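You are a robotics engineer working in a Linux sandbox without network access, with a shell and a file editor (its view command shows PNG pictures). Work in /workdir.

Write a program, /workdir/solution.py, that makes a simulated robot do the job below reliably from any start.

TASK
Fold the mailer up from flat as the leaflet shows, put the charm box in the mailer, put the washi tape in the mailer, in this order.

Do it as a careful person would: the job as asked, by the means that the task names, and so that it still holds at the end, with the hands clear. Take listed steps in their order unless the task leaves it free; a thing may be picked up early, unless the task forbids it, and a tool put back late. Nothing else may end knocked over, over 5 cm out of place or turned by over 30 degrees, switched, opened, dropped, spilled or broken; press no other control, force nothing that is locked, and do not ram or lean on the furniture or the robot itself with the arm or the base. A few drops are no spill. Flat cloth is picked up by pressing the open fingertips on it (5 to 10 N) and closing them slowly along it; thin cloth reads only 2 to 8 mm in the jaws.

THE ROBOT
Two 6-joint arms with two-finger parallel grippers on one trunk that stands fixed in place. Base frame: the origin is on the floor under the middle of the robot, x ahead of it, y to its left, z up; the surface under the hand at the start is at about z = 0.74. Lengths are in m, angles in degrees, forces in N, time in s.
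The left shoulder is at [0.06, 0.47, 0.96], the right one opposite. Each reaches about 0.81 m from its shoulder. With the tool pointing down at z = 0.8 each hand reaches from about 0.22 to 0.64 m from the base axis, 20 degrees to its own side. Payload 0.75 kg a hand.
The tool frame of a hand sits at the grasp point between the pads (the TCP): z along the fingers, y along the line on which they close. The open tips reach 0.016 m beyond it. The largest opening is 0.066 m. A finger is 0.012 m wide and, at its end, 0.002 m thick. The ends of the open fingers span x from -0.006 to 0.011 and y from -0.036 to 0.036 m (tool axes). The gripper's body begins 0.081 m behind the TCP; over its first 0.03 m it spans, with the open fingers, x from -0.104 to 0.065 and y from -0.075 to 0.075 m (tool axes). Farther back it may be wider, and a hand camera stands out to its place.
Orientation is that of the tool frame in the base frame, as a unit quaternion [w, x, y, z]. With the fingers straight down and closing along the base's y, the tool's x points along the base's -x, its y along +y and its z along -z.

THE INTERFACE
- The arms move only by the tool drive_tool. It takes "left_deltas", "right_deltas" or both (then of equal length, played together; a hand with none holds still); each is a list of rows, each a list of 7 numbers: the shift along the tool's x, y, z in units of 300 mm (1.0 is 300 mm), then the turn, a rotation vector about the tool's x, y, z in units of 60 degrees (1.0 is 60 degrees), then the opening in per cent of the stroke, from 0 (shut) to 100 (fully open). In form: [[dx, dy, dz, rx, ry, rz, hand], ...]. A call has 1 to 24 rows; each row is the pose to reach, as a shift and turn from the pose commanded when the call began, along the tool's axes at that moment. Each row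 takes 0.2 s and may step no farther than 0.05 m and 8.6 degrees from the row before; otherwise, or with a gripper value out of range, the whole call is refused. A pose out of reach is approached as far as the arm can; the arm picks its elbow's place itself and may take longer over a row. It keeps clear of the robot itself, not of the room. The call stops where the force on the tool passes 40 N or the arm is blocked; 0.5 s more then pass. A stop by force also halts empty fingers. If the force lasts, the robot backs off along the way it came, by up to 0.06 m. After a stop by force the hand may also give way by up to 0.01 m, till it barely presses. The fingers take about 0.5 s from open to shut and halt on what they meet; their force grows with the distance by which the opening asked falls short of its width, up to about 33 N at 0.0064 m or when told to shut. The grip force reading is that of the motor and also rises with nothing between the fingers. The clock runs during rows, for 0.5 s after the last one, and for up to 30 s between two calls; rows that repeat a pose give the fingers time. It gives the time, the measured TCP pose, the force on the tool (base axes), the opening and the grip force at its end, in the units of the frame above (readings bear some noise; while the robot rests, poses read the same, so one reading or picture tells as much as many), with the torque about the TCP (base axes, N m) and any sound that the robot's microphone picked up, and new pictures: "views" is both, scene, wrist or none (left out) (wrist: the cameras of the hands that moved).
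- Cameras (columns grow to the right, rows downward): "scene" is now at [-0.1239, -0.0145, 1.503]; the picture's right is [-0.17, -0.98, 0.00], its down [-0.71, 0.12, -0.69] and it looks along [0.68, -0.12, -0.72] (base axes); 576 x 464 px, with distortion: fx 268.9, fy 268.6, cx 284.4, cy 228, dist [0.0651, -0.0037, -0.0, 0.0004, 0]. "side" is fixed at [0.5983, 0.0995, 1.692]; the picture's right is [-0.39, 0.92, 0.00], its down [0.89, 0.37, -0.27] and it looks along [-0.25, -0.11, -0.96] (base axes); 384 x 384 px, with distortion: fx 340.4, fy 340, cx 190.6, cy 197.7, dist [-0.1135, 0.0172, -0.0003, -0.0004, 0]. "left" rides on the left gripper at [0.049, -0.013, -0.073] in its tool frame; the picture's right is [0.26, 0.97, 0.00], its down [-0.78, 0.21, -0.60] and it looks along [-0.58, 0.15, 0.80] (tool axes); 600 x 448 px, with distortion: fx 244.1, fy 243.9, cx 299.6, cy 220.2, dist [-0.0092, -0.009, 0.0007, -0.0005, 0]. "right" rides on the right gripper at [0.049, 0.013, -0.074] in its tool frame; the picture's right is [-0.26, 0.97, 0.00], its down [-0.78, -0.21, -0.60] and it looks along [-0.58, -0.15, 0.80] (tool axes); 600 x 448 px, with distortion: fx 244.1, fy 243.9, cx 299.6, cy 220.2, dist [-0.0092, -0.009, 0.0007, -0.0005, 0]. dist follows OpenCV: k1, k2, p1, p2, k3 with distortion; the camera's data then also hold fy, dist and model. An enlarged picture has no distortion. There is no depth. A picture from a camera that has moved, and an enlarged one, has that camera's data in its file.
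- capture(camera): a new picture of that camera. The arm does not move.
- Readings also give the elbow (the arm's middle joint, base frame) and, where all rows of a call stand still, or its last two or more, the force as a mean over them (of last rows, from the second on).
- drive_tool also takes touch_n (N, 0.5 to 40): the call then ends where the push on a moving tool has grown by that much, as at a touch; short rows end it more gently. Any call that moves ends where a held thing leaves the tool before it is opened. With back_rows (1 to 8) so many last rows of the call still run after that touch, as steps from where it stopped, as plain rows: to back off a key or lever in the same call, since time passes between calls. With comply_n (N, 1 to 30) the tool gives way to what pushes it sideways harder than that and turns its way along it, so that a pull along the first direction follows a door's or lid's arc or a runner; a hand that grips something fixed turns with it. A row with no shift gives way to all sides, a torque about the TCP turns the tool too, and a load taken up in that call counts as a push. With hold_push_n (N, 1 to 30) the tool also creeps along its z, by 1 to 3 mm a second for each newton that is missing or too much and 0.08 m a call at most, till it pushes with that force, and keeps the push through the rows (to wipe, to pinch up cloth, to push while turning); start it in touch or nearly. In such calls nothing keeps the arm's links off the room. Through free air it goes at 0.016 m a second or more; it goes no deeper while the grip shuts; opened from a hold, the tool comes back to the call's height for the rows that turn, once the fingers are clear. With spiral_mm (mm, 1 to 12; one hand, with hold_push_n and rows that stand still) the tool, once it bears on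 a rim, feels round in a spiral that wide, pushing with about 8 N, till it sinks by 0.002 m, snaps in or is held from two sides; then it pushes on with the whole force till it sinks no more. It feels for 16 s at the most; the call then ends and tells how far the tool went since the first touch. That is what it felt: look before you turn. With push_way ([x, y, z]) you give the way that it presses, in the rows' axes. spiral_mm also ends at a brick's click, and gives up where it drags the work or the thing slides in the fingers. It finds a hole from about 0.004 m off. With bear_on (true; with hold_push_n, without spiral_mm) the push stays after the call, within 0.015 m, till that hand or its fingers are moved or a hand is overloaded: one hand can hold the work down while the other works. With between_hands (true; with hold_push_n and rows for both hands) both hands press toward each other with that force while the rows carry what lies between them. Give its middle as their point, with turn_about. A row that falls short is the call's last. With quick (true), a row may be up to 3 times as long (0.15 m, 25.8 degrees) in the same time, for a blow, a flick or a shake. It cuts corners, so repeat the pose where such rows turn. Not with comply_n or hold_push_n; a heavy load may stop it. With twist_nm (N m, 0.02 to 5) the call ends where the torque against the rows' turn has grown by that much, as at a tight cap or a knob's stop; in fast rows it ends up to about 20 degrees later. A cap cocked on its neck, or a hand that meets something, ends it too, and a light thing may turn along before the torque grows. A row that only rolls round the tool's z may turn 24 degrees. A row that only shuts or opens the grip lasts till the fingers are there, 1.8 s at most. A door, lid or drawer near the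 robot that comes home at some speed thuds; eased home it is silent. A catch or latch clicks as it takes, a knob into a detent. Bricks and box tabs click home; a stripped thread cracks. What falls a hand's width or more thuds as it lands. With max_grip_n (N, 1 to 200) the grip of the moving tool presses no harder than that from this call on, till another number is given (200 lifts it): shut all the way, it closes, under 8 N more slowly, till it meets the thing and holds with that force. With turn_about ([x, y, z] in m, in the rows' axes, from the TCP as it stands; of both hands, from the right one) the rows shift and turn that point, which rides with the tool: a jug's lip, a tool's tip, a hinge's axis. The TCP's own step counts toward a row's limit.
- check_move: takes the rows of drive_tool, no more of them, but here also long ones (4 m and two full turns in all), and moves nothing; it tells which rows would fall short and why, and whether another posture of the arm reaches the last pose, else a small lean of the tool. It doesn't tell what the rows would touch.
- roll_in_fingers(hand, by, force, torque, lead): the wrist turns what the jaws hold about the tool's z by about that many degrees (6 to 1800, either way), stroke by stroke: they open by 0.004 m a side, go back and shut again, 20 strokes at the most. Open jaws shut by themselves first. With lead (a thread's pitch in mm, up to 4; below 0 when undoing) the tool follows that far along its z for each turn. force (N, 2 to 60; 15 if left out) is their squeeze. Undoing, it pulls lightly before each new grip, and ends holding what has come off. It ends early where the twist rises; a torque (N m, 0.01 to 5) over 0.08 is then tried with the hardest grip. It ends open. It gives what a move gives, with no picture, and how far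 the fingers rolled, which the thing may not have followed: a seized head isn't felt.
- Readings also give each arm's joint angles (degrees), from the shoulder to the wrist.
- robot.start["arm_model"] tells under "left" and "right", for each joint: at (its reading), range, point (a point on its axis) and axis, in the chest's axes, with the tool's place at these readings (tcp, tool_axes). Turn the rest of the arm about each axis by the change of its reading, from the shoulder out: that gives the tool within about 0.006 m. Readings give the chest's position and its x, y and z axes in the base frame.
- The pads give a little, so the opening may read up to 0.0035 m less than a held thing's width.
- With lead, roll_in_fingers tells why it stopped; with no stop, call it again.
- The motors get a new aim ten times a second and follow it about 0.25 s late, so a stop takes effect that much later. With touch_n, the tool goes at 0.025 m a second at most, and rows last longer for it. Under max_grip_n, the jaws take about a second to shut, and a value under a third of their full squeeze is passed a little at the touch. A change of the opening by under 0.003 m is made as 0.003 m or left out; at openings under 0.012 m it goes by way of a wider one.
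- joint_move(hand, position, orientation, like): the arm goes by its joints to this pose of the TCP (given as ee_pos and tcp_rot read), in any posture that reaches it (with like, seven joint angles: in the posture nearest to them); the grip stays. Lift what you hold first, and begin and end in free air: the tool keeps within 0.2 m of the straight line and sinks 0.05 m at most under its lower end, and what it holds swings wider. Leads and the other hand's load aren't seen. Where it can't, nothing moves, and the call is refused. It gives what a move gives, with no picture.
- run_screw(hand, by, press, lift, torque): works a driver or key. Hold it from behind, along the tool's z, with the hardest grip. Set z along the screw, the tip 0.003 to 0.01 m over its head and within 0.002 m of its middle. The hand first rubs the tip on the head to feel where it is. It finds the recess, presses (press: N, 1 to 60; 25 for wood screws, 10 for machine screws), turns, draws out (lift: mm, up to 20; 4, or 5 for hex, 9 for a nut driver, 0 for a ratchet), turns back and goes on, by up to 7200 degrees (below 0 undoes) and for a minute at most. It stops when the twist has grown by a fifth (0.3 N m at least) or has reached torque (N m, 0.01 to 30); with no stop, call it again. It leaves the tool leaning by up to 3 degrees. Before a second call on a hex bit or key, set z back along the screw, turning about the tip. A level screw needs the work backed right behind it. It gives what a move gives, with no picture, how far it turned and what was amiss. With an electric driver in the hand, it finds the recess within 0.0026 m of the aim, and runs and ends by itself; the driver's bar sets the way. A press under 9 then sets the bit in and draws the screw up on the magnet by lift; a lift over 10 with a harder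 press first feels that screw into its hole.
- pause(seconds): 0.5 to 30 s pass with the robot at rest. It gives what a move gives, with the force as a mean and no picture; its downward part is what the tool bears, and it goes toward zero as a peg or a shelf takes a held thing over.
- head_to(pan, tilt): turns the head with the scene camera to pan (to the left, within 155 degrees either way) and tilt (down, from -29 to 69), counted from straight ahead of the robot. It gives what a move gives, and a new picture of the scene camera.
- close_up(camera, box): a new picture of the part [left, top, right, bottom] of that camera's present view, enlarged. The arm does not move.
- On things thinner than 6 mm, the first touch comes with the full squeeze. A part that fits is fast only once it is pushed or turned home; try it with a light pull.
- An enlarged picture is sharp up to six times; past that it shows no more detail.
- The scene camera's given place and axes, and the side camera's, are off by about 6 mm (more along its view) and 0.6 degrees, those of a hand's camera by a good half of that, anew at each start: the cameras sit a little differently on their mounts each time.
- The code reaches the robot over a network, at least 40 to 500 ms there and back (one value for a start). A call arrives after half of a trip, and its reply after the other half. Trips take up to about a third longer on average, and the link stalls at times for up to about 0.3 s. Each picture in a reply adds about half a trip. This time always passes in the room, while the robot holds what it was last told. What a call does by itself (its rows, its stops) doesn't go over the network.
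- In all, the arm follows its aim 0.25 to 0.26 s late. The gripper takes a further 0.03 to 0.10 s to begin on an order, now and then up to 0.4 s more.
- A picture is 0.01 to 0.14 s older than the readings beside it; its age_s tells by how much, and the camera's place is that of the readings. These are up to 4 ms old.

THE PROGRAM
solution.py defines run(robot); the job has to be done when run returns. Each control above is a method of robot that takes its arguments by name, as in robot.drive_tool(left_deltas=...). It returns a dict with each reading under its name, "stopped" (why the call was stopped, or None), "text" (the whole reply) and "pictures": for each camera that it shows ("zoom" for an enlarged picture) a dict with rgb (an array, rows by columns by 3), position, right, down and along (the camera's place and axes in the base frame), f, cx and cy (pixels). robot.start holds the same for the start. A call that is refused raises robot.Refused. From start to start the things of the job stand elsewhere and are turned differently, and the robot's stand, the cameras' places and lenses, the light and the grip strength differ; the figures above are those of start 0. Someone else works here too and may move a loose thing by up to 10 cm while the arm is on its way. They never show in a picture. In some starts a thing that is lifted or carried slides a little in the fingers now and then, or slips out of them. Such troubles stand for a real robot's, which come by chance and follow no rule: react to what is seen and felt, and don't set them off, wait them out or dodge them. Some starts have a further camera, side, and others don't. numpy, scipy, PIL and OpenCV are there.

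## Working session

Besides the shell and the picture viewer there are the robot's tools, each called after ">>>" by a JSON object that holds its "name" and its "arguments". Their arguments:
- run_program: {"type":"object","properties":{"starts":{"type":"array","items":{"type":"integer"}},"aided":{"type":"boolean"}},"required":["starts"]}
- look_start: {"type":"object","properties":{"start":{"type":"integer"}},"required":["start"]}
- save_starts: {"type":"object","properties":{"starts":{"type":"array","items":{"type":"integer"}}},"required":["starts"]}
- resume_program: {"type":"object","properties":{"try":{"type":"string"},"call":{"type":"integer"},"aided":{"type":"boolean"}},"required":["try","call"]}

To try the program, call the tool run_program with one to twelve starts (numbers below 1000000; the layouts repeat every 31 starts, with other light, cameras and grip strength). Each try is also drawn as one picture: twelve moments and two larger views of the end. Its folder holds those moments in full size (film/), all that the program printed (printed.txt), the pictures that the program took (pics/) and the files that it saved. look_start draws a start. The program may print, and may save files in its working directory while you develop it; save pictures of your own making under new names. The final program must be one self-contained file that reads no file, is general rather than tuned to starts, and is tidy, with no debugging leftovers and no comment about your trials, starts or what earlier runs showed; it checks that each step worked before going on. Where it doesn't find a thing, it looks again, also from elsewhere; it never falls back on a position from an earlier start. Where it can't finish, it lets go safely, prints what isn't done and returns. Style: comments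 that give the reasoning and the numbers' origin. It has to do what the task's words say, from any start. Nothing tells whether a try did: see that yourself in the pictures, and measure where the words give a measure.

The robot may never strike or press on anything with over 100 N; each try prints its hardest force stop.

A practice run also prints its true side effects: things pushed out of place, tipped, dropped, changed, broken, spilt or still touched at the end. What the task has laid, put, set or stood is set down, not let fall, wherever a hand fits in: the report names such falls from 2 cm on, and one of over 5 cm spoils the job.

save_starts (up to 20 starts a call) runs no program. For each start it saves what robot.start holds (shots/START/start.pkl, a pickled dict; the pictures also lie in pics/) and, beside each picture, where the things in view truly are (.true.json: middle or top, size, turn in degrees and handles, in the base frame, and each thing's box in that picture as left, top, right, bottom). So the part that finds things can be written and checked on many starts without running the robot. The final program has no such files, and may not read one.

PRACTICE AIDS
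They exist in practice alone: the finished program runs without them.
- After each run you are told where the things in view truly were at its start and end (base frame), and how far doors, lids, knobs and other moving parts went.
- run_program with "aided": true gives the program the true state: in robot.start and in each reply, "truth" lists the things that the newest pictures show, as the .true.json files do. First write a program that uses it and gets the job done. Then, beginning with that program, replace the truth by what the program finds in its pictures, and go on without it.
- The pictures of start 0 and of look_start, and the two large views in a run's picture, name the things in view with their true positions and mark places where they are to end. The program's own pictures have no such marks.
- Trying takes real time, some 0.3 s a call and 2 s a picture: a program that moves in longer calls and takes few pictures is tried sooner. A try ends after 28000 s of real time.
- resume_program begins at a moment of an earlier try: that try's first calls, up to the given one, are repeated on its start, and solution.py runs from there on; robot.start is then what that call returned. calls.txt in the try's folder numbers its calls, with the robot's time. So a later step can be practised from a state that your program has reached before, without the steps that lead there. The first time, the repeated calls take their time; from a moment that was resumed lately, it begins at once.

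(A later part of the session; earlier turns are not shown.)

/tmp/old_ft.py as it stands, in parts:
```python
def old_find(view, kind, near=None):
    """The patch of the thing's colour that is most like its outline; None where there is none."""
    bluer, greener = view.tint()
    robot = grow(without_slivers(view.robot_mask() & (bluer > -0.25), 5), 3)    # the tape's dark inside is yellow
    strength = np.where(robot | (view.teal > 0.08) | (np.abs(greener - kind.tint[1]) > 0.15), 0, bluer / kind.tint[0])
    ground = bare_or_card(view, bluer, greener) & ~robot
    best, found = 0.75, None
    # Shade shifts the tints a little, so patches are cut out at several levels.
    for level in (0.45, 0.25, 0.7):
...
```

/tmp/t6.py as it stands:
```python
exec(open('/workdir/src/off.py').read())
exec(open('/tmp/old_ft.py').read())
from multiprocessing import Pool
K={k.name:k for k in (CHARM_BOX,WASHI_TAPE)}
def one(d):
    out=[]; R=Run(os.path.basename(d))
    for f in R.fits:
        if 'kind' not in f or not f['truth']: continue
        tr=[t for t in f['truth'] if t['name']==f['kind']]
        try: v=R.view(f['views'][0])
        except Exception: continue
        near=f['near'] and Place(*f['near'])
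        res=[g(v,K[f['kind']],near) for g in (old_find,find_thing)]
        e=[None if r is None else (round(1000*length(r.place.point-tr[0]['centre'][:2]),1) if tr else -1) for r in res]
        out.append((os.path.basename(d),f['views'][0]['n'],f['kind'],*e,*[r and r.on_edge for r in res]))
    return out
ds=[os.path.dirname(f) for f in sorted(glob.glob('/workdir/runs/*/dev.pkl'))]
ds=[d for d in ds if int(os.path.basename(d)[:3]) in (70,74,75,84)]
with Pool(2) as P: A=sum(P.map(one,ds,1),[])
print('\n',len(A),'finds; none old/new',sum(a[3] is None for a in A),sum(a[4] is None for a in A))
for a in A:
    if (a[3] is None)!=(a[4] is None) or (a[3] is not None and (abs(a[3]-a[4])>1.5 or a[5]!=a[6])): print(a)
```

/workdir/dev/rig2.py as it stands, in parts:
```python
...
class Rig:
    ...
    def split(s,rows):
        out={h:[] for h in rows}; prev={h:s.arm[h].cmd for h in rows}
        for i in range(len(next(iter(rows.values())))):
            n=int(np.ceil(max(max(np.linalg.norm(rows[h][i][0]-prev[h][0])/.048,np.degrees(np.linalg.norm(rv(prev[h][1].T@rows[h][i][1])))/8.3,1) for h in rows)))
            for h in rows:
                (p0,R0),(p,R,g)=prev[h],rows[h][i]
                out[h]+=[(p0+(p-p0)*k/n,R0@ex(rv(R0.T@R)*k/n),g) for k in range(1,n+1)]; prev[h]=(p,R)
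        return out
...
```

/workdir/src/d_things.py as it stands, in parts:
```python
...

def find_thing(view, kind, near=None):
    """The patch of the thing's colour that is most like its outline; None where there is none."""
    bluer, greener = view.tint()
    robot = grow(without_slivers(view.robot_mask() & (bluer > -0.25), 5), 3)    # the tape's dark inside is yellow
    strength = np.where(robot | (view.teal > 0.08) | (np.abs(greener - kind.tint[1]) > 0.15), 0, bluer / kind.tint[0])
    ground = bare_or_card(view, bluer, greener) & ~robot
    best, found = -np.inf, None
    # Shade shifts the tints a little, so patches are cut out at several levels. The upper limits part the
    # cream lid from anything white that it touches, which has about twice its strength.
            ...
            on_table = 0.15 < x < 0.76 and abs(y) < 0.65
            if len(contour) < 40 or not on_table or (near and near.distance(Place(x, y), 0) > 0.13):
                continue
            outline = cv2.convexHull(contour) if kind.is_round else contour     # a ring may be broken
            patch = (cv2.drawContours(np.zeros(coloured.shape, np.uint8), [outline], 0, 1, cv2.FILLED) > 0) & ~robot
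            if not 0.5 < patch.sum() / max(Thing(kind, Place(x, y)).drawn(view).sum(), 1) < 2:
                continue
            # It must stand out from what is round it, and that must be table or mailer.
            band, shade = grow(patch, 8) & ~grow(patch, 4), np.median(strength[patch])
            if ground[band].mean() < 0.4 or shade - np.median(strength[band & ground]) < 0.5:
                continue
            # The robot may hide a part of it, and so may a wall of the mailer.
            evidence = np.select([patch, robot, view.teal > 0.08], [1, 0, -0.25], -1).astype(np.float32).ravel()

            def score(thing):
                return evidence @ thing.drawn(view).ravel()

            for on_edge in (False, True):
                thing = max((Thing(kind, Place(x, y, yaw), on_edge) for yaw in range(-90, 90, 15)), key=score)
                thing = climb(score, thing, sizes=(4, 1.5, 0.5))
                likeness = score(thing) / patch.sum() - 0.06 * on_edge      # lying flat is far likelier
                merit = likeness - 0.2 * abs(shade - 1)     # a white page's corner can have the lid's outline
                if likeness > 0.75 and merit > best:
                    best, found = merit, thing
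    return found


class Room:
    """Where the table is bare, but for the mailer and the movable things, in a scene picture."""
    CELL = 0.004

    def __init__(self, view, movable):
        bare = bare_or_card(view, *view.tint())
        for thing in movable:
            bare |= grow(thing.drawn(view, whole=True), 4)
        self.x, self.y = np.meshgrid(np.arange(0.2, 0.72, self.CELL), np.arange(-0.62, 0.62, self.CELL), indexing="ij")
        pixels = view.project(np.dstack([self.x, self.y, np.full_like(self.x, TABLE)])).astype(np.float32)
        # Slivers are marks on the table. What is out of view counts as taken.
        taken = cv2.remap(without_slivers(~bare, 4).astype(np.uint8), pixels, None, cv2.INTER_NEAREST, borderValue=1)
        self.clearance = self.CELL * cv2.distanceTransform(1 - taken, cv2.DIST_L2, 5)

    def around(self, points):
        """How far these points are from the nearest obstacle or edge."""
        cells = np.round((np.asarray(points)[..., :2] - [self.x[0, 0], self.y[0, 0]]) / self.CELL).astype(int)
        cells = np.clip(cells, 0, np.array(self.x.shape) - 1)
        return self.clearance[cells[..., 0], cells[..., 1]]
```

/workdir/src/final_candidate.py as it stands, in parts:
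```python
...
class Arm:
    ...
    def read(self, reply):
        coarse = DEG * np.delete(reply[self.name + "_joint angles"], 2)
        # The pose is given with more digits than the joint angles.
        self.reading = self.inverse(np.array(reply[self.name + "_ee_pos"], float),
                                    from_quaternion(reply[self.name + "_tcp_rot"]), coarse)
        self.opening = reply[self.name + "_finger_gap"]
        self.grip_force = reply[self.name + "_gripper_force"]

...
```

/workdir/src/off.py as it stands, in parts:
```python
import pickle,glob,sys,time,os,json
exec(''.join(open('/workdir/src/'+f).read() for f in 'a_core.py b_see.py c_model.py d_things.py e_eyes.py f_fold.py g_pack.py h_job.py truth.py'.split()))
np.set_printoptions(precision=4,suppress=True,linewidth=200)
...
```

```bash
cd /workdir/src
python3 - <<'E'
s=open('d_things.py').read()
s=s.replace("band, shade = grow","band, typical = grow").replace("or shade - np.median","or typical - np.median").replace("abs(shade - 1)     #","abs(typical - 1)   #")
open('d_things.py','w').write(s)
o=open('/tmp/d_things_v4.py').read()
open('/tmp/old_ft.py','w').write(o[o.index('def find_thing'):o.index('class Room')].replace('def find_thing','def old_find'))
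E
sed -n 55,95p d_things.py; time timeout 560 python3 -W ignore /tmp/t6.py 2>&1 | tail -20
```

```text
def find_thing(view, kind, near=None):
    """The patch of the thing's colour that is most like its outline; None where there is none."""
    bluer, greener = view.tint()
    robot = grow(without_slivers(view.robot_mask() & (bluer > -0.25), 5), 3)    # the tape's dark inside is yellow
    strength = np.where(robot | (view.teal > 0.08) | (np.abs(greener - kind.tint[1]) > 0.15), 0, bluer / kind.tint[0])
    ground = bare_or_card(view, bluer, greener) & ~robot
    best, found = -np.inf, None
    # Shade shifts the tints a little, so patches are cut out at several levels. The upper limits part the
    # cream lid from anything white that it touches, which has about twice its strength.
    for low, high in ((0.45, np.inf), (0.25, np.inf), (0.7, np.inf), (0.45, 1.3), (0.45, 1.65)):
        between = (strength > low) & ~grow(without_slivers(strength > high, 3), 2)
        coloured = without_slivers(cv2.morphologyEx(between.astype(np.uint8), cv2.MORPH_CLOSE, np.ones((3, 3))), 3)
        for contour in cv2.findContours(coloured.astype(np.uint8), cv2.RETR_EXTERNAL, cv2.CHAIN_APPROX_NONE)[0]:
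            x, y, _ = view.on_level(contour[:, 0].mean(0, keepdims=True), kind.thickness * 0.6)[0][0]
            on_table = 0.15 < x < 0.76 and abs(y) < 0.65
            if len(contour) < 40 or not on_table or (near and near.distance(Place(x, y), 0) > 0.13):
                continue
            outline = cv2.convexHull(contour) if kind.is_round else contour     # a ring may be broken
            patch = (cv2.drawContours(np.zeros(coloured.shape, np.uint8), [outline], 0, 1, cv2.FILLED) > 0) & ~robot
            if not 0.5 < patch.sum() / max(Thing(kind, Place(x, y)).drawn(view).sum(), 1) < 2:
                continue
            # It must stand out from what is round it, and that must be table or mailer.
            band, typical = grow(patch, 8) & ~grow(patch, 4), np.median(strength[patch])
            if ground[band].mean() < 0.4 or typical - np.median(strength[band & ground]) < 0.5:
                continue
            # The robot may hide a part of it, and so may a wall of the mailer.
            evidence = np.select([patch, robot, view.teal > 0.08], [1, 0, -0.25], -1).astype(np.float32).ravel()

            def score(thing):
                return evidence @ thing.drawn(view).ravel()

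            for on_edge in (False, True):
                thing = max((Thing(kind, Place(x, y, yaw), on_edge) for yaw in range(-90, 90, 15)), key=score)
                thing = climb(score, thing, sizes=(4, 1.5, 0.5))
                likeness = score(thing) / patch.sum() - 0.06 * on_edge      # lying flat is far likelier
                merit = likeness - 0.2 * abs(typical - 1)   # a white page's corner can have the lid's outline
                if likeness > 0.75 and merit > best:
                    best, found = merit, thing
    return found


 838 finds; none old/new 2 2
('074_start933', 25, 'charm box', 10.6, 8.8, False, False)
real	2m37.577s
user	5m4.547s
sys	0m5.995s
```

```bash
cd /workdir/src; ./mk.sh a_core.py b_see.py c_model.py d_things.py e_eyes.py f_fold.py g_pack.py h_job.py; cp ../solution.py final_v5.py; awk 'length>120' ../solution.py | wc -l; python3 - <<'E'
import glob
s=open('/workdir/solution.py').read(); print('\n\n\n\n' in s, len(s.splitlines()))
tried={int(d.split('_start')[1].split('_')[0]) for d in glob.glob('/workdir/runs/*_start*')}
c=[93061,155118,12907,238845,301774,466210,529938,618402,703519,777160,884093,946657]
print([(n%31,n in tried) for n in c])
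E
grep -nE "open\(|pickle|truth|imwrite|\.save\(|TODO|[Ss]tart [0-9]|trial|earlier run" ../solution.py
```

```text
0
False 1634
[(30, False), (25, False), (11, False), (21, False), (20, False), (1, False), (24, False), (14, False), (5, False), (21, False), (4, False), (10, False)]
685:                for trial in (model.changed(name, step), model.changed(name, -step)):
686:                    value = score(trial)
688:                        model, best, better = trial, value, True
```

>>> {"name": "run_program", "arguments": {"starts": [93061,155118,12907,238845,301774,466210,529938,618402,703519,777160,884093,946657]}}

```text
start 93061: the program ran to its end; ended at 733 s after 335 calls; force stops 1, the hardest at 40 N; side effects: none; picture: runs/095_start93061/film.png
truly, at the start (base frame, m): mailer middle [0.42, -0.037, 0.741], turned 62.0 degrees; charm box middle [0.612, 0.3, 0.753], turned 118.0 degrees; mailer inside top [0.416, -0.035, 0.743], turned 62.0 degrees; washi tape middle [0.338, -0.348, 0.75], turned 143.0 degrees; mailer left front ear middle [0.442, -0.201, 0.741], turned to 0.0 degrees (shut 90.0, open 0.0); mailer left outer wall middle [0.354, -0.16, 0.741], turned to 0.0 degrees (shut 90.0, open 0.0); mailer left wall top middle [0.337, -0.191, 0.741], turned to 0.0 degrees (shut 90.0, open 0.0); mailer left inner wall middle [0.321, -0.221, 0.741], turned to 0.0 degrees (shut 90.0, open 0.0); mailer front wall middle [0.507, -0.083, 0.741], turned to 0.0 degrees (shut 90.0, open 0.0); mailer left back ear middle [0.271, -0.11, 0.741], turned to 0.0 degrees (shut 90.0, open 0.0); sequin pot middle [0.58, -0.33, 0.759], turned -90.0 degrees; mailer back wall middle [0.333, 0.01, 0.741], turned to 0.0 degrees (shut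 90.0, open 0.0); mailer right back ear middle [0.398, 0.128, 0.741], turned to 0.0 degrees (shut 90.0, open 0.0); mailer right front ear middle [0.569, 0.036, 0.741], turned to 0.0 degrees (shut 90.0, open 0.0); mailer right outer wall middle [0.486, 0.087, 0.741], turned to 0.0 degrees (shut 90.0, open 0.0); mailer right wall top middle [0.503, 0.117, 0.741], turned to 0.0 degrees (shut 90.0, open 0.0)
truly, at the end (base frame, m): mailer middle [0.456, 0.007, 0.741], turned 84.0 degrees; charm box middle [0.452, 0.035, 0.756], turned 173.0 degrees; mailer inside top [0.452, 0.008, 0.743], turned 84.0 degrees; washi tape middle [0.453, -0.034, 0.753], turned -164.0 degrees; mailer left wall top middle [0.444, -0.097, 0.805], turned to 80.1 degrees (shut 90.0, open 0.0); mailer right wall top middle [0.467, 0.112, 0.805], turned to 80.2 degrees (shut 90.0, open 0.0); mailer right back ear middle [0.431, 0.116, 0.772], turned to 89.6 degrees (shut 90.0, open 0.0); mailer left outer wall middle [0.444, -0.101, 0.773], turned to 89.6 degrees (shut 90.0, open 0.0); mailer left back ear middle [0.408, -0.093, 0.772], turned to 89.6 degrees (shut 90.0, open 0.0); mailer left inner wall middle [0.445, -0.093, 0.775], turned to 99.1 degrees (shut 90.0, open 0.0); mailer right outer wall middle [0.468, 0.115, 0.773], turned to 89.6 degrees (shut 90.0, open 0.0); mailer right inner wall middle [0.467, 0.108, 0.775], turned to 99.1 degrees (shut 90.0, open 0.0); mailer left front ear middle [0.481, -0.101, 0.772], turned to 89.6 degrees (shut 90.0, open 0.0); mailer right front ear middle [0.504, 0.108, 0.772], turned to 89.6 degrees (shut 90.0, open 0.0); sequin pot middle [0.58, -0.33, 0.759], turned -90.0 degrees; mailer back wall middle [0.39, 0.015, 0.773], turned to 90.4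 degrees (shut 90.0, open 0.0)
truly, parts that move: mailer left front ear turns from 90 (shut) to 0 (open) degrees: 0 at the start, -77.5 to 172 on the way, 89.6 at the end; mailer left outer wall turns from 90 (shut) to 0 (open) degrees: 0 at the start, -0.1 to 90.3 on the way, 89.6 at the end; mailer left wall top turns from 90 (shut) to 0 (open) degrees: 0 at the start, 0 to 99.2 on the way, 80.1 at the end; mailer left inner wall turns from 90 (shut) to 0 (open) degrees: 0 at the start, -0.1 to 109.9 on the way, 99.1 at the end; mailer front wall turns from 90 (shut) to 0 (open) degrees: 0 at the start, 0 to 161.1 on the way, 89.3 at the end; mailer left back ear turns from 90 (shut) to 0 (open) degrees: 0 at the start, -78.9 to 172 on the way, 89.6 at the end; mailer back wall turns from 90 (shut) to 0 (open) degrees: 0 at the start, -0.1 to 161.8 on the way, 90.4 at the end; mailer right back ear turns from 90 (shut) to 0 (open) degrees: 0 at the start, -78.9 to 172 on the way, 89.6 at the end
fold_wall: stopped in row 7 (right hand): the force on the tool passed its limit at 40 N (the readings are from after the stop); the commanded pose is now the measured one
carry: the charm box is not between the fingers
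The mailer is folded, and the charm box and the washi tape are in it.

start 155118: the program ran to its end; ended at 833 s after 341 calls; force stops 1, the hardest at 40 N; side effects: none; picture: runs/095_start155118/film.png
truly, at the start (base frame, m): mailer middle [0.447, 0.005, 0.741], turned -62.0 degrees; charm box middle [0.508, 0.291, 0.753], turned 44.0 degrees; mailer inside top [0.451, 0.007, 0.743], turned -62.0 degrees; washi tape middle [0.404, -0.298, 0.75], turned 27.0 degrees; mailer left inner wall middle [0.349, 0.189, 0.741], turned to 0.0 degrees (shut 90.0, open 0.0); mailer left wall top middle [0.365, 0.159, 0.741], turned to 0.0 degrees (shut 90.0, open 0.0); mailer left outer wall middle [0.381, 0.128, 0.741], turned to 0.0 degrees (shut 90.0, open 0.0); mailer left front ear middle [0.298, 0.078, 0.741], turned to 0.0 degrees (shut 90.0, open 0.0); mailer front wall middle [0.361, -0.041, 0.741], turned to 0.0 degrees (shut 90.0, open 0.0); mailer left back ear middle [0.469, 0.169, 0.741], turned to 0.0 degrees (shut 90.0, open 0.0); mailer right front ear middle [0.425, -0.16, 0.741], turned to 0.0 degrees (shut 90.0, open 0.0); mailer right outer wall middle [0.513, -0.119, 0.741], turned to 0.0 degrees (shut 90.0, open 0.0); mailer back wall middle [0.534, 0.051, 0.741], turned to 0.0 degrees (shut 90.0, open 0.0); mailer right wall top middle [0.53, -0.149, 0.741], turned to 0.0 degrees (shut 90.0, open 0.0); mailer right inner wall middle [0.546, -0.18, 0.741], turned to 0.0 degrees (shut 90.0, open 0.0); mailer right back ear middle [0.596, -0.068, 0.741], turned to 0.0 degrees (shut 90.0, open 0.0)
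truly, at the end (base frame, m): mailer middle [0.455, 0.002, 0.741], turned -97.0 degrees; charm box middle [0.453, 0.026, 0.756], turned 82.0 degrees; mailer inside top [0.459, 0.001, 0.743], turned -97.0 degrees; washi tape middle [0.45, -0.039, 0.753], turned 68.0 degrees; mailer right wall top middle [0.442, -0.102, 0.805], turned to 80.0 degrees (shut 90.0, open 0.0); mailer left wall top middle [0.468, 0.106, 0.805], turned to 80.1 degrees (shut 90.0, open 0.0); mailer left front ear middle [0.432, 0.111, 0.772], turned to 89.6 degrees (shut 90.0, open 0.0); mailer right outer wall middle [0.442, -0.106, 0.773], turned to 89.6 degrees (shut 90.0, open 0.0); mailer right front ear middle [0.406, -0.098, 0.772], turned to 89.6 degrees (shut 90.0, open 0.0); mailer right inner wall middle [0.443, -0.099, 0.775], turned to 99.3 degrees (shut 90.0, open 0.0); mailer left outer wall middle [0.468, 0.11, 0.773], turned to 89.6 degrees (shut 90.0, open 0.0); mailer left inner wall middle [0.467, 0.103, 0.775], turned to 99.2 degrees (shut 90.0, open 0.0); mailer right back ear middle [0.479, -0.107, 0.772], turned to 89.6 degrees (shut 90.0, open 0.0); mailer left back ear middle [0.505, 0.102, 0.772], turned to 89.6 degrees (shut 90.0, open 0.0); sequin pot middle [0.58, -0.33, 0.759], turned -90.0 degrees; mailer front wall middle [0.389, 0.01, 0.773], turned to 90.4 degrees (shut 90.0, open 0.0)
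truly, parts that move: mailer left inner wall turns from 90 (shut) to 0 (open) degrees: 0 at the start, -0.1 to 110.2 on the way, 99.2 at the end; mailer left wall top turns from 90 (shut) to 0 (open) degrees: 0 at the start, 0 to 98.7 on the way, 80.1 at the end; mailer left outer wall turns from 90 (shut) to 0 (open) degrees: 0 at the start, -1.9 to 90 on the way, 89.6 at the end; mailer left front ear turns from 90 (shut) to 0 (open) degrees: 0 at the start, -58.8 to 172 on the way, 89.6 at the end; mailer front wall turns from 90 (shut) to 0 (open) degrees: 0 at the start, -0.1 to 156.4 on the way, 90.4 at the end; mailer left back ear turns from 90 (shut) to 0 (open) degrees: 0 at the start, -76.8 to 172 on the way, 89.6 at the end; mailer right front ear turns from 90 (shut) to 0 (open) degrees: 0 at the start, -58.8 to 172 on the way, 89.6 at the end; mailer right outer wall turns from 90 (shut) to 0 (open) degrees: 0 at the start, -0.1 to 90 on the way, 89.6 at the end
fold_wall: stopped in row 9 (right hand): the force on the tool passed its limit at 40 N (the readings are from after the stop); the commanded pose is now the measured one
The mailer is folded, and the charm box and the washi tape are in it.

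start 12907: the program ran to its end; ended at 662 s after 324 calls; force stops 0; side effects: none; picture: runs/095_start12907/film.png
truly, at the start (base frame, m): mailer middle [0.458, 0.047, 0.741], turned -88.0 degrees; charm box middle [0.49, 0.357, 0.753], turned 105.0 degrees; mailer inside top [0.462, 0.047, 0.743], turned -88.0 degrees; washi tape middle [0.357, -0.288, 0.75], turned 28.0 degrees; mailer left front ear middle [0.356, 0.178, 0.741], turned to 0.0 degrees (shut 90.0, open 0.0); mailer left wall top middle [0.451, 0.221, 0.741], turned to 0.0 degrees (shut 90.0, open 0.0); mailer left inner wall middle [0.45, 0.256, 0.741], turned to 0.0 degrees (shut 90.0, open 0.0); mailer left outer wall middle [0.452, 0.187, 0.741], turned to 0.0 degrees (shut 90.0, open 0.0); mailer left back ear middle [0.549, 0.185, 0.741], turned to 0.0 degrees (shut 90.0, open 0.0); mailer front wall middle [0.36, 0.043, 0.741], turned to 0.0 degrees (shut 90.0, open 0.0); mailer right front ear middle [0.366, -0.092, 0.741], turned to 0.0 degrees (shut 90.0, open 0.0); mailer back wall middle [0.556, 0.05, 0.741], turned to 0.0 degrees (shut 90.0, open 0.0); mailer right outer wall middle [0.463, -0.093, 0.741], turned to 0.0 degrees (shut 90.0, open 0.0); mailer right wall top middle [0.464, -0.128, 0.741], turned to 0.0 degrees (shut 90.0, open 0.0); mailer right inner wall middle [0.466, -0.162, 0.741], turned to 0.0 degrees (shut 90.0, open 0.0); mailer right back ear middle [0.559, -0.084, 0.741], turned to 0.0 degrees (shut 90.0, open 0.0)
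truly, at the end (base frame, m): mailer middle [0.466, 0.003, 0.741], turned -98.0 degrees; charm box middle [0.472, 0.033, 0.756], turned 172.0 degrees; mailer inside top [0.47, 0.003, 0.743], turned -98.0 degrees; washi tape middle [0.462, -0.042, 0.753], turned -16.0 degrees; mailer right wall top middle [0.452, -0.101, 0.805], turned to 80.1 degrees (shut 90.0, open 0.0); mailer left wall top middle [0.481, 0.107, 0.805], turned to 80.3 degrees (shut 90.0, open 0.0); mailer left front ear middle [0.445, 0.112, 0.772], turned to 89.6 degrees (shut 90.0, open 0.0); mailer right outer wall middle [0.451, -0.104, 0.773], turned to 89.6 degrees (shut 90.0, open 0.0); mailer right front ear middle [0.416, -0.096, 0.772], turned to 89.6 degrees (shut 90.0, open 0.0); mailer right inner wall middle [0.452, -0.097, 0.775], turned to 99.2 degrees (shut 90.0, open 0.0); mailer left outer wall middle [0.481, 0.111, 0.773], turned to 89.6 degrees (shut 90.0, open 0.0); mailer right back ear middle [0.489, -0.106, 0.772], turned to 89.6 degrees (shut 90.0, open 0.0); mailer left inner wall middle [0.48, 0.104, 0.775], turned to 99.0 degrees (shut 90.0, open 0.0); mailer left back ear middle [0.517, 0.102, 0.772], turned to 89.6 degrees (shut 90.0, open 0.0); sequin pot middle [0.58, -0.33, 0.759], turned -90.0 degrees; mailer front wall middle [0.401, 0.012, 0.773], turned to 90.2 degrees (shut 90.0, open 0.0)
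truly, parts that move: mailer left front ear turns from 90 (shut) to 0 (open) degrees: 0 at the start, -77.6 to 172 on the way, 89.6 at the end; mailer left wall top turns from 90 (shut) to 0 (open) degrees: 0 at the start, 0 to 99.2 on the way, 80.3 at the end; mailer left inner wall turns from 90 (shut) to 0 (open) degrees: 0 at the start, -0.1 to 111.3 on the way, 99 at the end; mailer left outer wall turns from 90 (shut) to 0 (open) degrees: 0 at the start, -1.6 to 90.3 on the way, 89.6 at the end; mailer left back ear turns from 90 (shut) to 0 (open) degrees: 0 at the start, -77.2 to 172 on the way, 89.6 at the end; mailer front wall turns from 90 (shut) to 0 (open) degrees: 0 at the start, -0.1 to 161.1 on the way, 90.2 at the end; mailer right front ear turns from 90 (shut) to 0 (open) degrees: 0 at the start, -77.6 to 172 on the way, 89.6 at the end; mailer back wall turns from 90 (shut) to 0 (open) degrees: 0 at the start, 0 to 161.1 on the way, 89.3 at the end
carry: the charm box is not between the fingers
The mailer is folded, and the charm box and the washi tape are in it.

start 238845: the program ran to its end; ended at 642 s after 300 calls; force stops 0; side effects: none; picture: runs/095_start238845/film.png
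truly, at the start (base frame, m): mailer middle [0.49, -0.059, 0.741], turned -68.0 degrees; charm box middle [0.406, 0.315, 0.753], turned -57.0 degrees; mailer inside top [0.494, -0.057, 0.743], turned -68.0 degrees; washi tape middle [0.333, -0.348, 0.75], turned -24.0 degrees; mailer right front ear middle [0.452, -0.22, 0.741], turned to 0.0 degrees (shut 90.0, open 0.0); mailer front wall middle [0.4, -0.096, 0.741], turned to 0.0 degrees (shut 90.0, open 0.0); mailer left front ear middle [0.35, 0.03, 0.741], turned to 0.0 degrees (shut 90.0, open 0.0); mailer right outer wall middle [0.544, -0.188, 0.741], turned to 0.0 degrees (shut 90.0, open 0.0); mailer right wall top middle [0.557, -0.22, 0.741], turned to 0.0 degrees (shut 90.0, open 0.0); mailer left inner wall middle [0.411, 0.135, 0.741], turned to 0.0 degrees (shut 90.0, open 0.0); mailer right inner wall middle [0.57, -0.252, 0.741], turned to 0.0 degrees (shut 90.0, open 0.0); mailer left wall top middle [0.424, 0.103, 0.741], turned to 0.0 degrees (shut 90.0, open 0.0); mailer left outer wall middle [0.437, 0.071, 0.741], turned to 0.0 degrees (shut 90.0, open 0.0); mailer right back ear middle [0.631, -0.147, 0.741], turned to 0.0 degrees (shut 90.0, open 0.0); sequin pot middle [0.58, -0.43, 0.759], turned -90.0 degrees; mailer left back ear middle [0.529, 0.103, 0.741], turned to 0.0 degrees (shut 90.0, open 0.0)
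truly, at the end (base frame, m): mailer middle [0.457, -0.008, 0.741], turned -98.0 degrees; charm box middle [0.459, 0.019, 0.756], turned -8.0 degrees; mailer inside top [0.461, -0.008, 0.743], turned -98.0 degrees; washi tape middle [0.451, -0.046, 0.753], turned 49.0 degrees; mailer right wall top middle [0.442, -0.112, 0.805], turned to 80.3 degrees (shut 90.0, open 0.0); mailer left wall top middle [0.471, 0.096, 0.805], turned to 80.7 degrees (shut 90.0, open 0.0); mailer left front ear middle [0.435, 0.101, 0.772], turned to 89.6 degrees (shut 90.0, open 0.0); mailer right outer wall middle [0.442, -0.115, 0.773], turned to 89.6 degrees (shut 90.0, open 0.0); mailer right front ear middle [0.406, -0.107, 0.772], turned to 89.6 degrees (shut 90.0, open 0.0); mailer left outer wall middle [0.472, 0.1, 0.773], turned to 89.6 degrees (shut 90.0, open 0.0); mailer right inner wall middle [0.442, -0.108, 0.775], turned to 99.0 degrees (shut 90.0, open 0.0); mailer left inner wall middle [0.471, 0.093, 0.775], turned to 98.6 degrees (shut 90.0, open 0.0); mailer right back ear middle [0.479, -0.117, 0.772], turned to 89.6 degrees (shut 90.0, open 0.0); mailer left back ear middle [0.508, 0.091, 0.772], turned to 89.6 degrees (shut 90.0, open 0.0); mailer front wall middle [0.391, 0.001, 0.773], turned to 90.1 degrees (shut 90.0, open 0.0); sequin pot middle [0.58, -0.43, 0.759], turned -90.0 degrees
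truly, parts that move: mailer right front ear turns from 90 (shut) to 0 (open) degrees: 0 at the start, -76.8 to 172 on the way, 89.6 at the end; mailer front wall turns from 90 (shut) to 0 (open) degrees: 0 at the start, -0.1 to 160.9 on the way, 90.1 at the end; mailer left front ear turns from 90 (shut) to 0 (open) degrees: 0 at the start, -76.8 to 172 on the way, 89.6 at the end; mailer right outer wall turns from 90 (shut) to 0 (open) degrees: 0 at the start, 0 to 90 on the way, 89.6 at the end; mailer right wall top turns from 90 (shut) to 0 (open) degrees: 0 at the start, 0 to 98.6 on the way, 80.3 at the end; mailer left inner wall turns from 90 (shut) to 0 (open) degrees: 0 at the start, 0 to 109.5 on the way, 98.6 at the end; mailer right inner wall turns from 90 (shut) to 0 (open) degrees: 0 at the start, -0.1 to 110.1 on the way, 99 at the end; mailer left wall top turns from 90 (shut) to 0 (open) degrees: 0 at the start, 0 to 98.8 on the way, 80.7 at the end
The mailer is folded, and the charm box and the washi tape are in it.

start 301774: the program ran to its end; ended at 671 s after 312 calls; force stops 0; side effects: none; picture: runs/095_start301774/film.png
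truly, at the start (base frame, m): mailer middle [0.46, -0.024, 0.741], turned 83.0 degrees; charm box middle [0.459, 0.307, 0.753], turned -72.0 degrees; mailer inside top [0.456, -0.023, 0.743], turned 83.0 degrees; washi tape middle [0.675, -0.238, 0.75], turned 95.0 degrees; mailer right back ear middle [0.381, 0.122, 0.741], turned to 0.0 degrees (shut 90.0, open 0.0); mailer back wall middle [0.362, -0.011, 0.741], turned to 0.0 degrees (shut 90.0, open 0.0); mailer right outer wall middle [0.477, 0.115, 0.741], turned to 0.0 degrees (shut 90.0, open 0.0); mailer right wall top middle [0.482, 0.15, 0.741], turned to 0.0 degrees (shut 90.0, open 0.0); mailer right inner wall middle [0.486, 0.184, 0.741], turned to 0.0 degrees (shut 90.0, open 0.0); mailer left back ear middle [0.347, -0.145, 0.741], turned to 0.0 degrees (shut 90.0, open 0.0); mailer right front ear middle [0.572, 0.098, 0.741], turned to 0.0 degrees (shut 90.0, open 0.0)
truly, at the end (base frame, m): mailer middle [0.458, 0.0, 0.741], turned 83.0 degrees; charm box middle [0.461, 0.028, 0.756], turned -7.0 degrees; mailer inside top [0.454, 0.001, 0.743], turned 83.0 degrees; washi tape middle [0.452, -0.045, 0.753], turned 146.0 degrees; mailer left wall top middle [0.445, -0.104, 0.805], turned to 80.7 degrees (shut 90.0, open 0.0); mailer right wall top middle [0.471, 0.105, 0.805], turned to 80.3 degrees (shut 90.0, open 0.0); mailer left outer wall middle [0.445, -0.108, 0.773], turned to 89.6 degrees (shut 90.0, open 0.0); mailer right back ear middle [0.435, 0.109, 0.772], turned to 89.6 degrees (shut 90.0, open 0.0); mailer left back ear middle [0.409, -0.1, 0.772], turned to 89.6 degrees (shut 90.0, open 0.0); mailer left inner wall middle [0.446, -0.101, 0.775], turned to 98.6 degrees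 (shut 90.0, open 0.0); mailer right outer wall middle [0.471, 0.108, 0.773], turned to 89.6 degrees (shut 90.0, open 0.0); mailer left front ear middle [0.482, -0.109, 0.772], turned to 89.6 degrees (shut 90.0, open 0.0); mailer right inner wall middle [0.471, 0.101, 0.775], turned to 98.9 degrees (shut 90.0, open 0.0); mailer right front ear middle [0.508, 0.1, 0.772], turned to 89.6 degrees (shut 90.0, open 0.0); mailer back wall middle [0.392, 0.008, 0.773], turned to 90.3 degrees (shut 90.0, open 0.0); mailer front wall middle [0.525, -0.008, 0.773], turned to 89.2 degrees (shut 90.0, open 0.0)
truly, parts that move: mailer right back ear turns from 90 (shut) to 0 (open) degrees: 0 at the start, -77.7 to 172 on the way, 89.6 at the end; mailer back wall turns from 90 (shut) to 0 (open) degrees: 0 at the start, -0.1 to 161.2 on the way, 90.3 at the end; mailer right outer wall turns from 90 (shut) to 0 (open) degrees: 0 at the start, -2.5 to 90 on the way, 89.6 at the end; mailer right wall top turns from 90 (shut) to 0 (open) degrees: 0 at the start, 0 to 98.4 on the way, 80.3 at the end; mailer right inner wall turns from 90 (shut) to 0 (open) degrees: 0 at the start, -0.1 to 110 on the way, 98.9 at the end; mailer left back ear turns from 90 (shut) to 0 (open) degrees: 0 at the start, -77.7 to 172 on the way, 89.6 at the end; mailer right front ear turns from 90 (shut) to 0 (open) degrees: 0 at the start, -76.3 to 172 on the way, 89.6 at the end; mailer left inner wall turns from 90 (shut) to 0 (open) degrees: 0 at the start, 0 to 109.4 on the way, 98.6 at the end
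The mailer is folded, and the charm box and the washi tape are in it.

start 466210: the program ran to its end; ended at 770 s after 361 calls; force stops 0; side effects: none; picture: runs/095_start466210/film.png
truly, at the start (base frame, m): mailer middle [0.393, 0.08, 0.741], turned -123.0 degrees; charm box middle [0.369, 0.342, 0.753], turned 58.0 degrees; mailer inside top [0.396, 0.078, 0.743], turned -123.0 degrees; washi tape middle [0.318, -0.252, 0.75], turned 15.0 degrees; mailer right wall top middle [0.298, -0.067, 0.741], turned to 0.0 degrees (shut 90.0, open 0.0); mailer right back ear middle [0.401, -0.085, 0.741], turned to 0.0 degrees (shut 90.0, open 0.0); mailer right inner wall middle [0.279, -0.095, 0.741], turned to 0.0 degrees (shut 90.0, open 0.0); mailer right outer wall middle [0.317, -0.037, 0.741], turned to 0.0 degrees (shut 90.0, open 0.0); mailer right front ear middle [0.238, 0.02, 0.741], turned to 0.0 degrees (shut 90.0, open 0.0); mailer back wall middle [0.475, 0.027, 0.741], turned to 0.0 degrees (shut 90.0, open 0.0); mailer front wall middle [0.31, 0.134, 0.741], turned to 0.0 degrees (shut 90.0, open 0.0); mailer left front ear middle [0.385, 0.246, 0.741], turned to 0.0 degrees (shut 90.0, open 0.0); sequin pot middle [0.53, -0.28, 0.759], turned -90.0 degrees; mailer left outer wall middle [0.469, 0.198, 0.741], turned to 0.0 degrees (shut 90.0, open 0.0); mailer left wall top middle [0.488, 0.227, 0.741], turned to 0.0 degrees (shut 90.0, open 0.0); mailer left inner wall middle [0.506, 0.256, 0.741], turned to 0.0 degrees (shut 90.0, open 0.0)
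truly, at the end (base frame, m): mailer middle [0.465, 0.012, 0.741], turned -96.0 degrees; charm box middle [0.466, 0.039, 0.756], turned 84.0 degrees; mailer inside top [0.469, 0.012, 0.743], turned -96.0 degrees; washi tape middle [0.463, -0.025, 0.753], turned 65.0 degrees; mailer left wall top middle [0.476, 0.117, 0.805], turned to 80.1 degrees (shut 90.0, open 0.0); mailer right wall top middle [0.454, -0.092, 0.805], turned to 80.4 degrees (shut 90.0, open 0.0); mailer left front ear middle [0.44, 0.121, 0.772], turned to 89.6 degrees (shut 90.0, open 0.0); sequin pot middle [0.53, -0.28, 0.759], turned -90.0 degrees; mailer left outer wall middle [0.477, 0.12, 0.773], turned to 89.6 degrees (shut 90.0, open 0.0); mailer right outer wall middle [0.453, -0.095, 0.773], turned to 89.6 degrees (shut 90.0, open 0.0); mailer left inner wall middle [0.476, 0.113, 0.775], turned to 99.1 degrees (shut 90.0, open 0.0); mailer right front ear middle [0.417, -0.088, 0.772], turned to 89.6 degrees (shut 90.0, open 0.0); mailer right inner wall middle [0.454, -0.088, 0.775], turned to 98.9 degrees (shut 90.0, open 0.0); mailer right back ear middle [0.49, -0.096, 0.772], turned to 89.6 degrees (shut 90.0, open 0.0); mailer left back ear middle [0.513, 0.113, 0.772], turned to 89.6 degrees (shut 90.0, open 0.0); mailer front wall middle [0.399, 0.02, 0.773], turned to 90.4 degrees (shut 90.0, open 0.0)
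truly, parts that move: mailer right wall top turns from 90 (shut) to 0 (open) degrees: 0 at the start, 0 to 98.6 on the way, 80.4 at the end; mailer right back ear turns from 90 (shut) to 0 (open) degrees: 0 at the start, -77.9 to 172 on the way, 89.6 at the end; mailer right inner wall turns from 90 (shut) to 0 (open) degrees: 0 at the start, 0 to 109.9 on the way, 98.9 at the end; mailer right outer wall turns from 90 (shut) to 0 (open) degrees: 0 at the start, -0.8 to 90.3 on the way, 89.6 at the end; mailer right front ear turns from 90 (shut) to 0 (open) degrees: 0 at the start, -76.2 to 172 on the way, 89.6 at the end; mailer back wall turns from 90 (shut) to 0 (open) degrees: 0 at the start, 0 to 161.3 on the way, 89.2 at the end; mailer front wall turns from 90 (shut) to 0 (open) degrees: 0 at the start, 0 to 160.7 on the way, 90.4 at the end; mailer left front ear turns from 90 (shut) to 0 (open) degrees: 0 at the start, -76.2 to 172 on the way, 89.6 at the end
carry: the charm box is not between the fingers
The mailer is folded, and the charm box and the washi tape are in it.

start 529938: the program ran to its end; ended at 672 s after 314 calls; force stops 1, the hardest at 40 N; side effects: none; picture: runs/095_start529938/film.png
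truly, at the start (base frame, m): mailer middle [0.496, -0.03, 0.741], turned 106.0 degrees; charm box middle [0.481, 0.348, 0.753], turned -113.0 degrees; mailer inside top [0.493, -0.031, 0.743], turned 106.0 degrees; washi tape middle [0.421, -0.467, 0.75], turned -106.0 degrees; mailer right back ear middle [0.366, 0.073, 0.741], turned to 0.0 degrees (shut 90.0, open 0.0); mailer right wall top middle [0.448, 0.138, 0.741], turned to 0.0 degrees (shut 90.0, open 0.0); mailer right inner wall middle [0.439, 0.171, 0.741], turned to 0.0 degrees (shut 90.0, open 0.0); mailer right outer wall middle [0.458, 0.105, 0.741], turned to 0.0 degrees (shut 90.0, open 0.0); mailer back wall middle [0.402, -0.057, 0.741], turned to 0.0 degrees (shut 90.0, open 0.0); mailer left back ear middle [0.44, -0.186, 0.741], turned to 0.0 degrees (shut 90.0, open 0.0); mailer right front ear middle [0.552, 0.126, 0.741], turned to 0.0 degrees (shut 90.0, open 0.0); mailer left outer wall middle [0.535, -0.164, 0.741], turned to 0.0 degrees (shut 90.0, open 0.0); mailer left wall top middle [0.544, -0.198, 0.741], turned to 0.0 degrees (shut 90.0, open 0.0); mailer front wall middle [0.591, -0.003, 0.741], turned to 0.0 degrees (shut 90.0, open 0.0); mailer left inner wall middle [0.554, -0.231, 0.741], turned to 0.0 degrees (shut 90.0, open 0.0); sequin pot middle [0.53, -0.38, 0.759], turned -90.0 degrees
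truly, at the end (base frame, m): mailer middle [0.47, 0.002, 0.741], turned 82.0 degrees; charm box middle [0.474, 0.027, 0.756], turned -98.0 degrees; mailer inside top [0.466, 0.002, 0.743], turned 82.0 degrees; washi tape middle [0.466, -0.043, 0.753], turned -55.0 degrees; mailer right wall top middle [0.485, 0.106, 0.805], turned to 80.5 degrees (shut 90.0, open 0.0); mailer left wall top middle [0.455, -0.103, 0.805], turned to 80.3 degrees (shut 90.0, open 0.0); mailer right back ear middle [0.449, 0.111, 0.772], turned to 89.6 degrees (shut 90.0, open 0.0); mailer right outer wall middle [0.485, 0.109, 0.773], turned to 89.6 degrees (shut 90.0, open 0.0); mailer left outer wall middle [0.455, -0.106, 0.773], turned to 89.6 degrees (shut 90.0, open 0.0); mailer left back ear middle [0.419, -0.097, 0.772], turned to 89.6 degrees (shut 90.0, open 0.0); mailer right inner wall middle [0.484, 0.102, 0.775], turned to 98.7 degrees (shut 90.0, open 0.0); mailer left inner wall middle [0.456, -0.099, 0.775], turned to 99.0 degrees (shut 90.0, open 0.0); mailer left front ear middle [0.492, -0.108, 0.772], turned to 89.6 degrees (shut 90.0, open 0.0); mailer right front ear middle [0.522, 0.1, 0.772], turned to 89.6 degrees (shut 90.0, open 0.0); sequin pot middle [0.53, -0.38, 0.759], turned -90.0 degrees; mailer back wall middle [0.404, 0.011, 0.773], turned to 90.3 degrees (shut 90.0, open 0.0)
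truly, parts that move: mailer right back ear turns from 90 (shut) to 0 (open) degrees: 0 at the start, -78.8 to 172 on the way, 89.6 at the end; mailer right wall top turns from 90 (shut) to 0 (open) degrees: 0 at the start, 0 to 98.7 on the way, 80.5 at the end; mailer right inner wall turns from 90 (shut) to 0 (open) degrees: 0 at the start, -0.1 to 110 on the way, 98.7 at the end; mailer right outer wall turns from 90 (shut) to 0 (open) degrees: 0 at the start, -2.5 to 90 on the way, 89.6 at the end; mailer back wall turns from 90 (shut) to 0 (open) degrees: 0 at the start, -0.1 to 161.6 on the way, 90.3 at the end; mailer left back ear turns from 90 (shut) to 0 (open) degrees: 0 at the start, -78.8 to 172 on the way, 89.6 at the end; mailer right front ear turns from 90 (shut) to 0 (open) degrees: 0 at the start, -75.4 to 172 on the way, 89.6 at the end; mailer left outer wall turns from 90 (shut) to 0 (open) degrees: 0 at the start, -0.1 to 90.4 on the way, 89.6 at the end
fold_wall: stopped in row 7 (right hand): the force on the tool passed its limit at 40 N (the readings are from after the stop); the commanded pose is now the measured one
The mailer is folded, and the charm box and the washi tape are in it.

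start 618402: the program ran to its end; ended at 715 s after 318 calls; force stops 0; side effects: none; picture: runs/095_start618402/film.png
truly, at the start (base frame, m): mailer middle [0.472, -0.123, 0.741], turned -85.0 degrees; charm box middle [0.513, 0.286, 0.753], turned 176.0 degrees; mailer inside top [0.476, -0.122, 0.743], turned -85.0 degrees; washi tape middle [0.453, -0.455, 0.75], turned -133.0 degrees; mailer right inner wall middle [0.488, -0.331, 0.741], turned to 0.0 degrees (shut 90.0, open 0.0); mailer right wall top middle [0.486, -0.297, 0.741], turned to 0.0 degrees (shut 90.0, open 0.0); sequin pot middle [0.58, -0.48, 0.759], turned -90.0 degrees; mailer right outer wall middle [0.483, -0.262, 0.741], turned to 0.0 degrees (shut 90.0, open 0.0); mailer right front ear middle [0.386, -0.265, 0.741], turned to 0.0 degrees (shut 90.0, open 0.0); mailer right back ear middle [0.579, -0.249, 0.741], turned to 0.0 degrees (shut 90.0, open 0.0); mailer left front ear middle [0.365, 0.004, 0.741], turned to 0.0 degrees (shut 90.0, open 0.0); mailer left wall top middle [0.458, 0.052, 0.741], turned to 0.0 degrees (shut 90.0, open 0.0); mailer left inner wall middle [0.455, 0.086, 0.741], turned to 0.0 degrees (shut 90.0, open 0.0); mailer left outer wall middle [0.461, 0.017, 0.741], turned to 0.0 degrees (shut 90.0, open 0.0); mailer front wall middle [0.374, -0.13, 0.741], turned to 0.0 degrees (shut 90.0, open 0.0); mailer left back ear middle [0.557, 0.02, 0.741], turned to 0.0 degrees (shut 90.0, open 0.0)
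truly, at the end (base frame, m): mailer middle [0.454, 0.002, 0.741], turned -96.0 degrees; charm box middle [0.457, 0.032, 0.756], turned 174.0 degrees; mailer inside top [0.458, 0.002, 0.743], turned -96.0 degrees; washi tape middle [0.452, -0.04, 0.753], turned -86.0 degrees; mailer right wall top middle [0.443, -0.102, 0.805], turned to 80.6 degrees (shut 90.0, open 0.0); mailer left wall top middle [0.464, 0.107, 0.805], turned to 80.1 degrees (shut 90.0, open 0.0); mailer right outer wall middle [0.443, -0.106, 0.773], turned to 89.6 degrees (shut 90.0, open 0.0); mailer right front ear middle [0.407, -0.099, 0.772], turned to 89.6 degrees (shut 90.0, open 0.0); mailer right inner wall middle [0.444, -0.099, 0.775], turned to 98.7 degrees (shut 90.0, open 0.0); mailer left front ear middle [0.428, 0.11, 0.772], turned to 89.6 degrees (shut 90.0, open 0.0); mailer left outer wall middle [0.464, 0.11, 0.773], turned to 89.6 degrees (shut 90.0, open 0.0); mailer right back ear middle [0.48, -0.106, 0.772], turned to 89.6 degrees (shut 90.0, open 0.0); mailer left inner wall middle [0.464, 0.103, 0.775], turned to 99.1 degrees (shut 90.0, open 0.0); mailer left back ear middle [0.501, 0.103, 0.772], turned to 89.6 degrees (shut 90.0, open 0.0); mailer front wall middle [0.388, 0.009, 0.773], turned to 90.2 degrees (shut 90.0, open 0.0); mailer back wall middle [0.52, -0.004, 0.773], turned to 89.2 degrees (shut 90.0, open 0.0)
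truly, parts that move: mailer right inner wall turns from 90 (shut) to 0 (open) degrees: 0 at the start, 0 to 109.3 on the way, 98.7 at the end; mailer right wall top turns from 90 (shut) to 0 (open) degrees: 0 at the start, 0 to 99.4 on the way, 80.6 at the end; mailer right outer wall turns from 90 (shut) to 0 (open) degrees: 0 at the start, -0.1 to 90.4 on the way, 89.6 at the end; mailer right front ear turns from 90 (shut) to 0 (open) degrees: 0 at the start, -76.4 to 172 on the way, 89.6 at the end; mailer right back ear turns from 90 (shut) to 0 (open) degrees: 0 at the start, -76.8 to 172 on the way, 89.6 at the end; mailer left front ear turns from 90 (shut) to 0 (open) degrees: 0 at the start, -76.4 to 172 on the way, 89.6 at the end; mailer left wall top turns from 90 (shut) to 0 (open) degrees: 0 at the start, -0.2 to 98.5 on the way, 80.1 at the end; mailer left inner wall turns from 90 (shut) to 0 (open) degrees: 0 at the start, 0 to 111.1 on the way, 99.1 at the end
The mailer is folded, and the charm box and the washi tape are in it.

start 703519: the program ran to its end; ended at 656 s after 322 calls; force stops 0; side effects: none; picture: runs/095_start703519/film.png
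truly, at the start (base frame, m): mailer middle [0.423, 0.023, 0.741], turned -113.0 degrees; charm box middle [0.454, 0.321, 0.753], turned -153.0 degrees; mailer inside top [0.427, 0.022, 0.743], turned -113.0 degrees; washi tape middle [0.354, -0.337, 0.75], turned -90.0 degrees; mailer right wall top middle [0.354, -0.137, 0.741], turned to 0.0 degrees (shut 90.0, open 0.0); mailer right inner wall middle [0.34, -0.169, 0.741], turned to 0.0 degrees (shut 90.0, open 0.0); mailer right outer wall middle [0.368, -0.105, 0.741], turned to 0.0 degrees (shut 90.0, open 0.0); mailer right front ear middle [0.281, -0.062, 0.741], turned to 0.0 degrees (shut 90.0, open 0.0); mailer left front ear middle [0.388, 0.186, 0.741], turned to 0.0 degrees (shut 90.0, open 0.0); mailer right back ear middle [0.459, -0.139, 0.741], turned to 0.0 degrees (shut 90.0, open 0.0); mailer left outer wall middle [0.479, 0.152, 0.741], turned to 0.0 degrees (shut 90.0, open 0.0); mailer left wall top middle [0.492, 0.184, 0.741], turned to 0.0 degrees (shut 90.0, open 0.0); mailer front wall middle [0.333, 0.062, 0.741], turned to 0.0 degrees (shut 90.0, open 0.0); mailer left inner wall middle [0.506, 0.216, 0.741], turned to 0.0 degrees (shut 90.0, open 0.0); mailer back wall middle [0.513, -0.015, 0.741], turned to 0.0 degrees (shut 90.0, open 0.0); mailer left back ear middle [0.565, 0.109, 0.741], turned to 0.0 degrees (shut 90.0, open 0.0)
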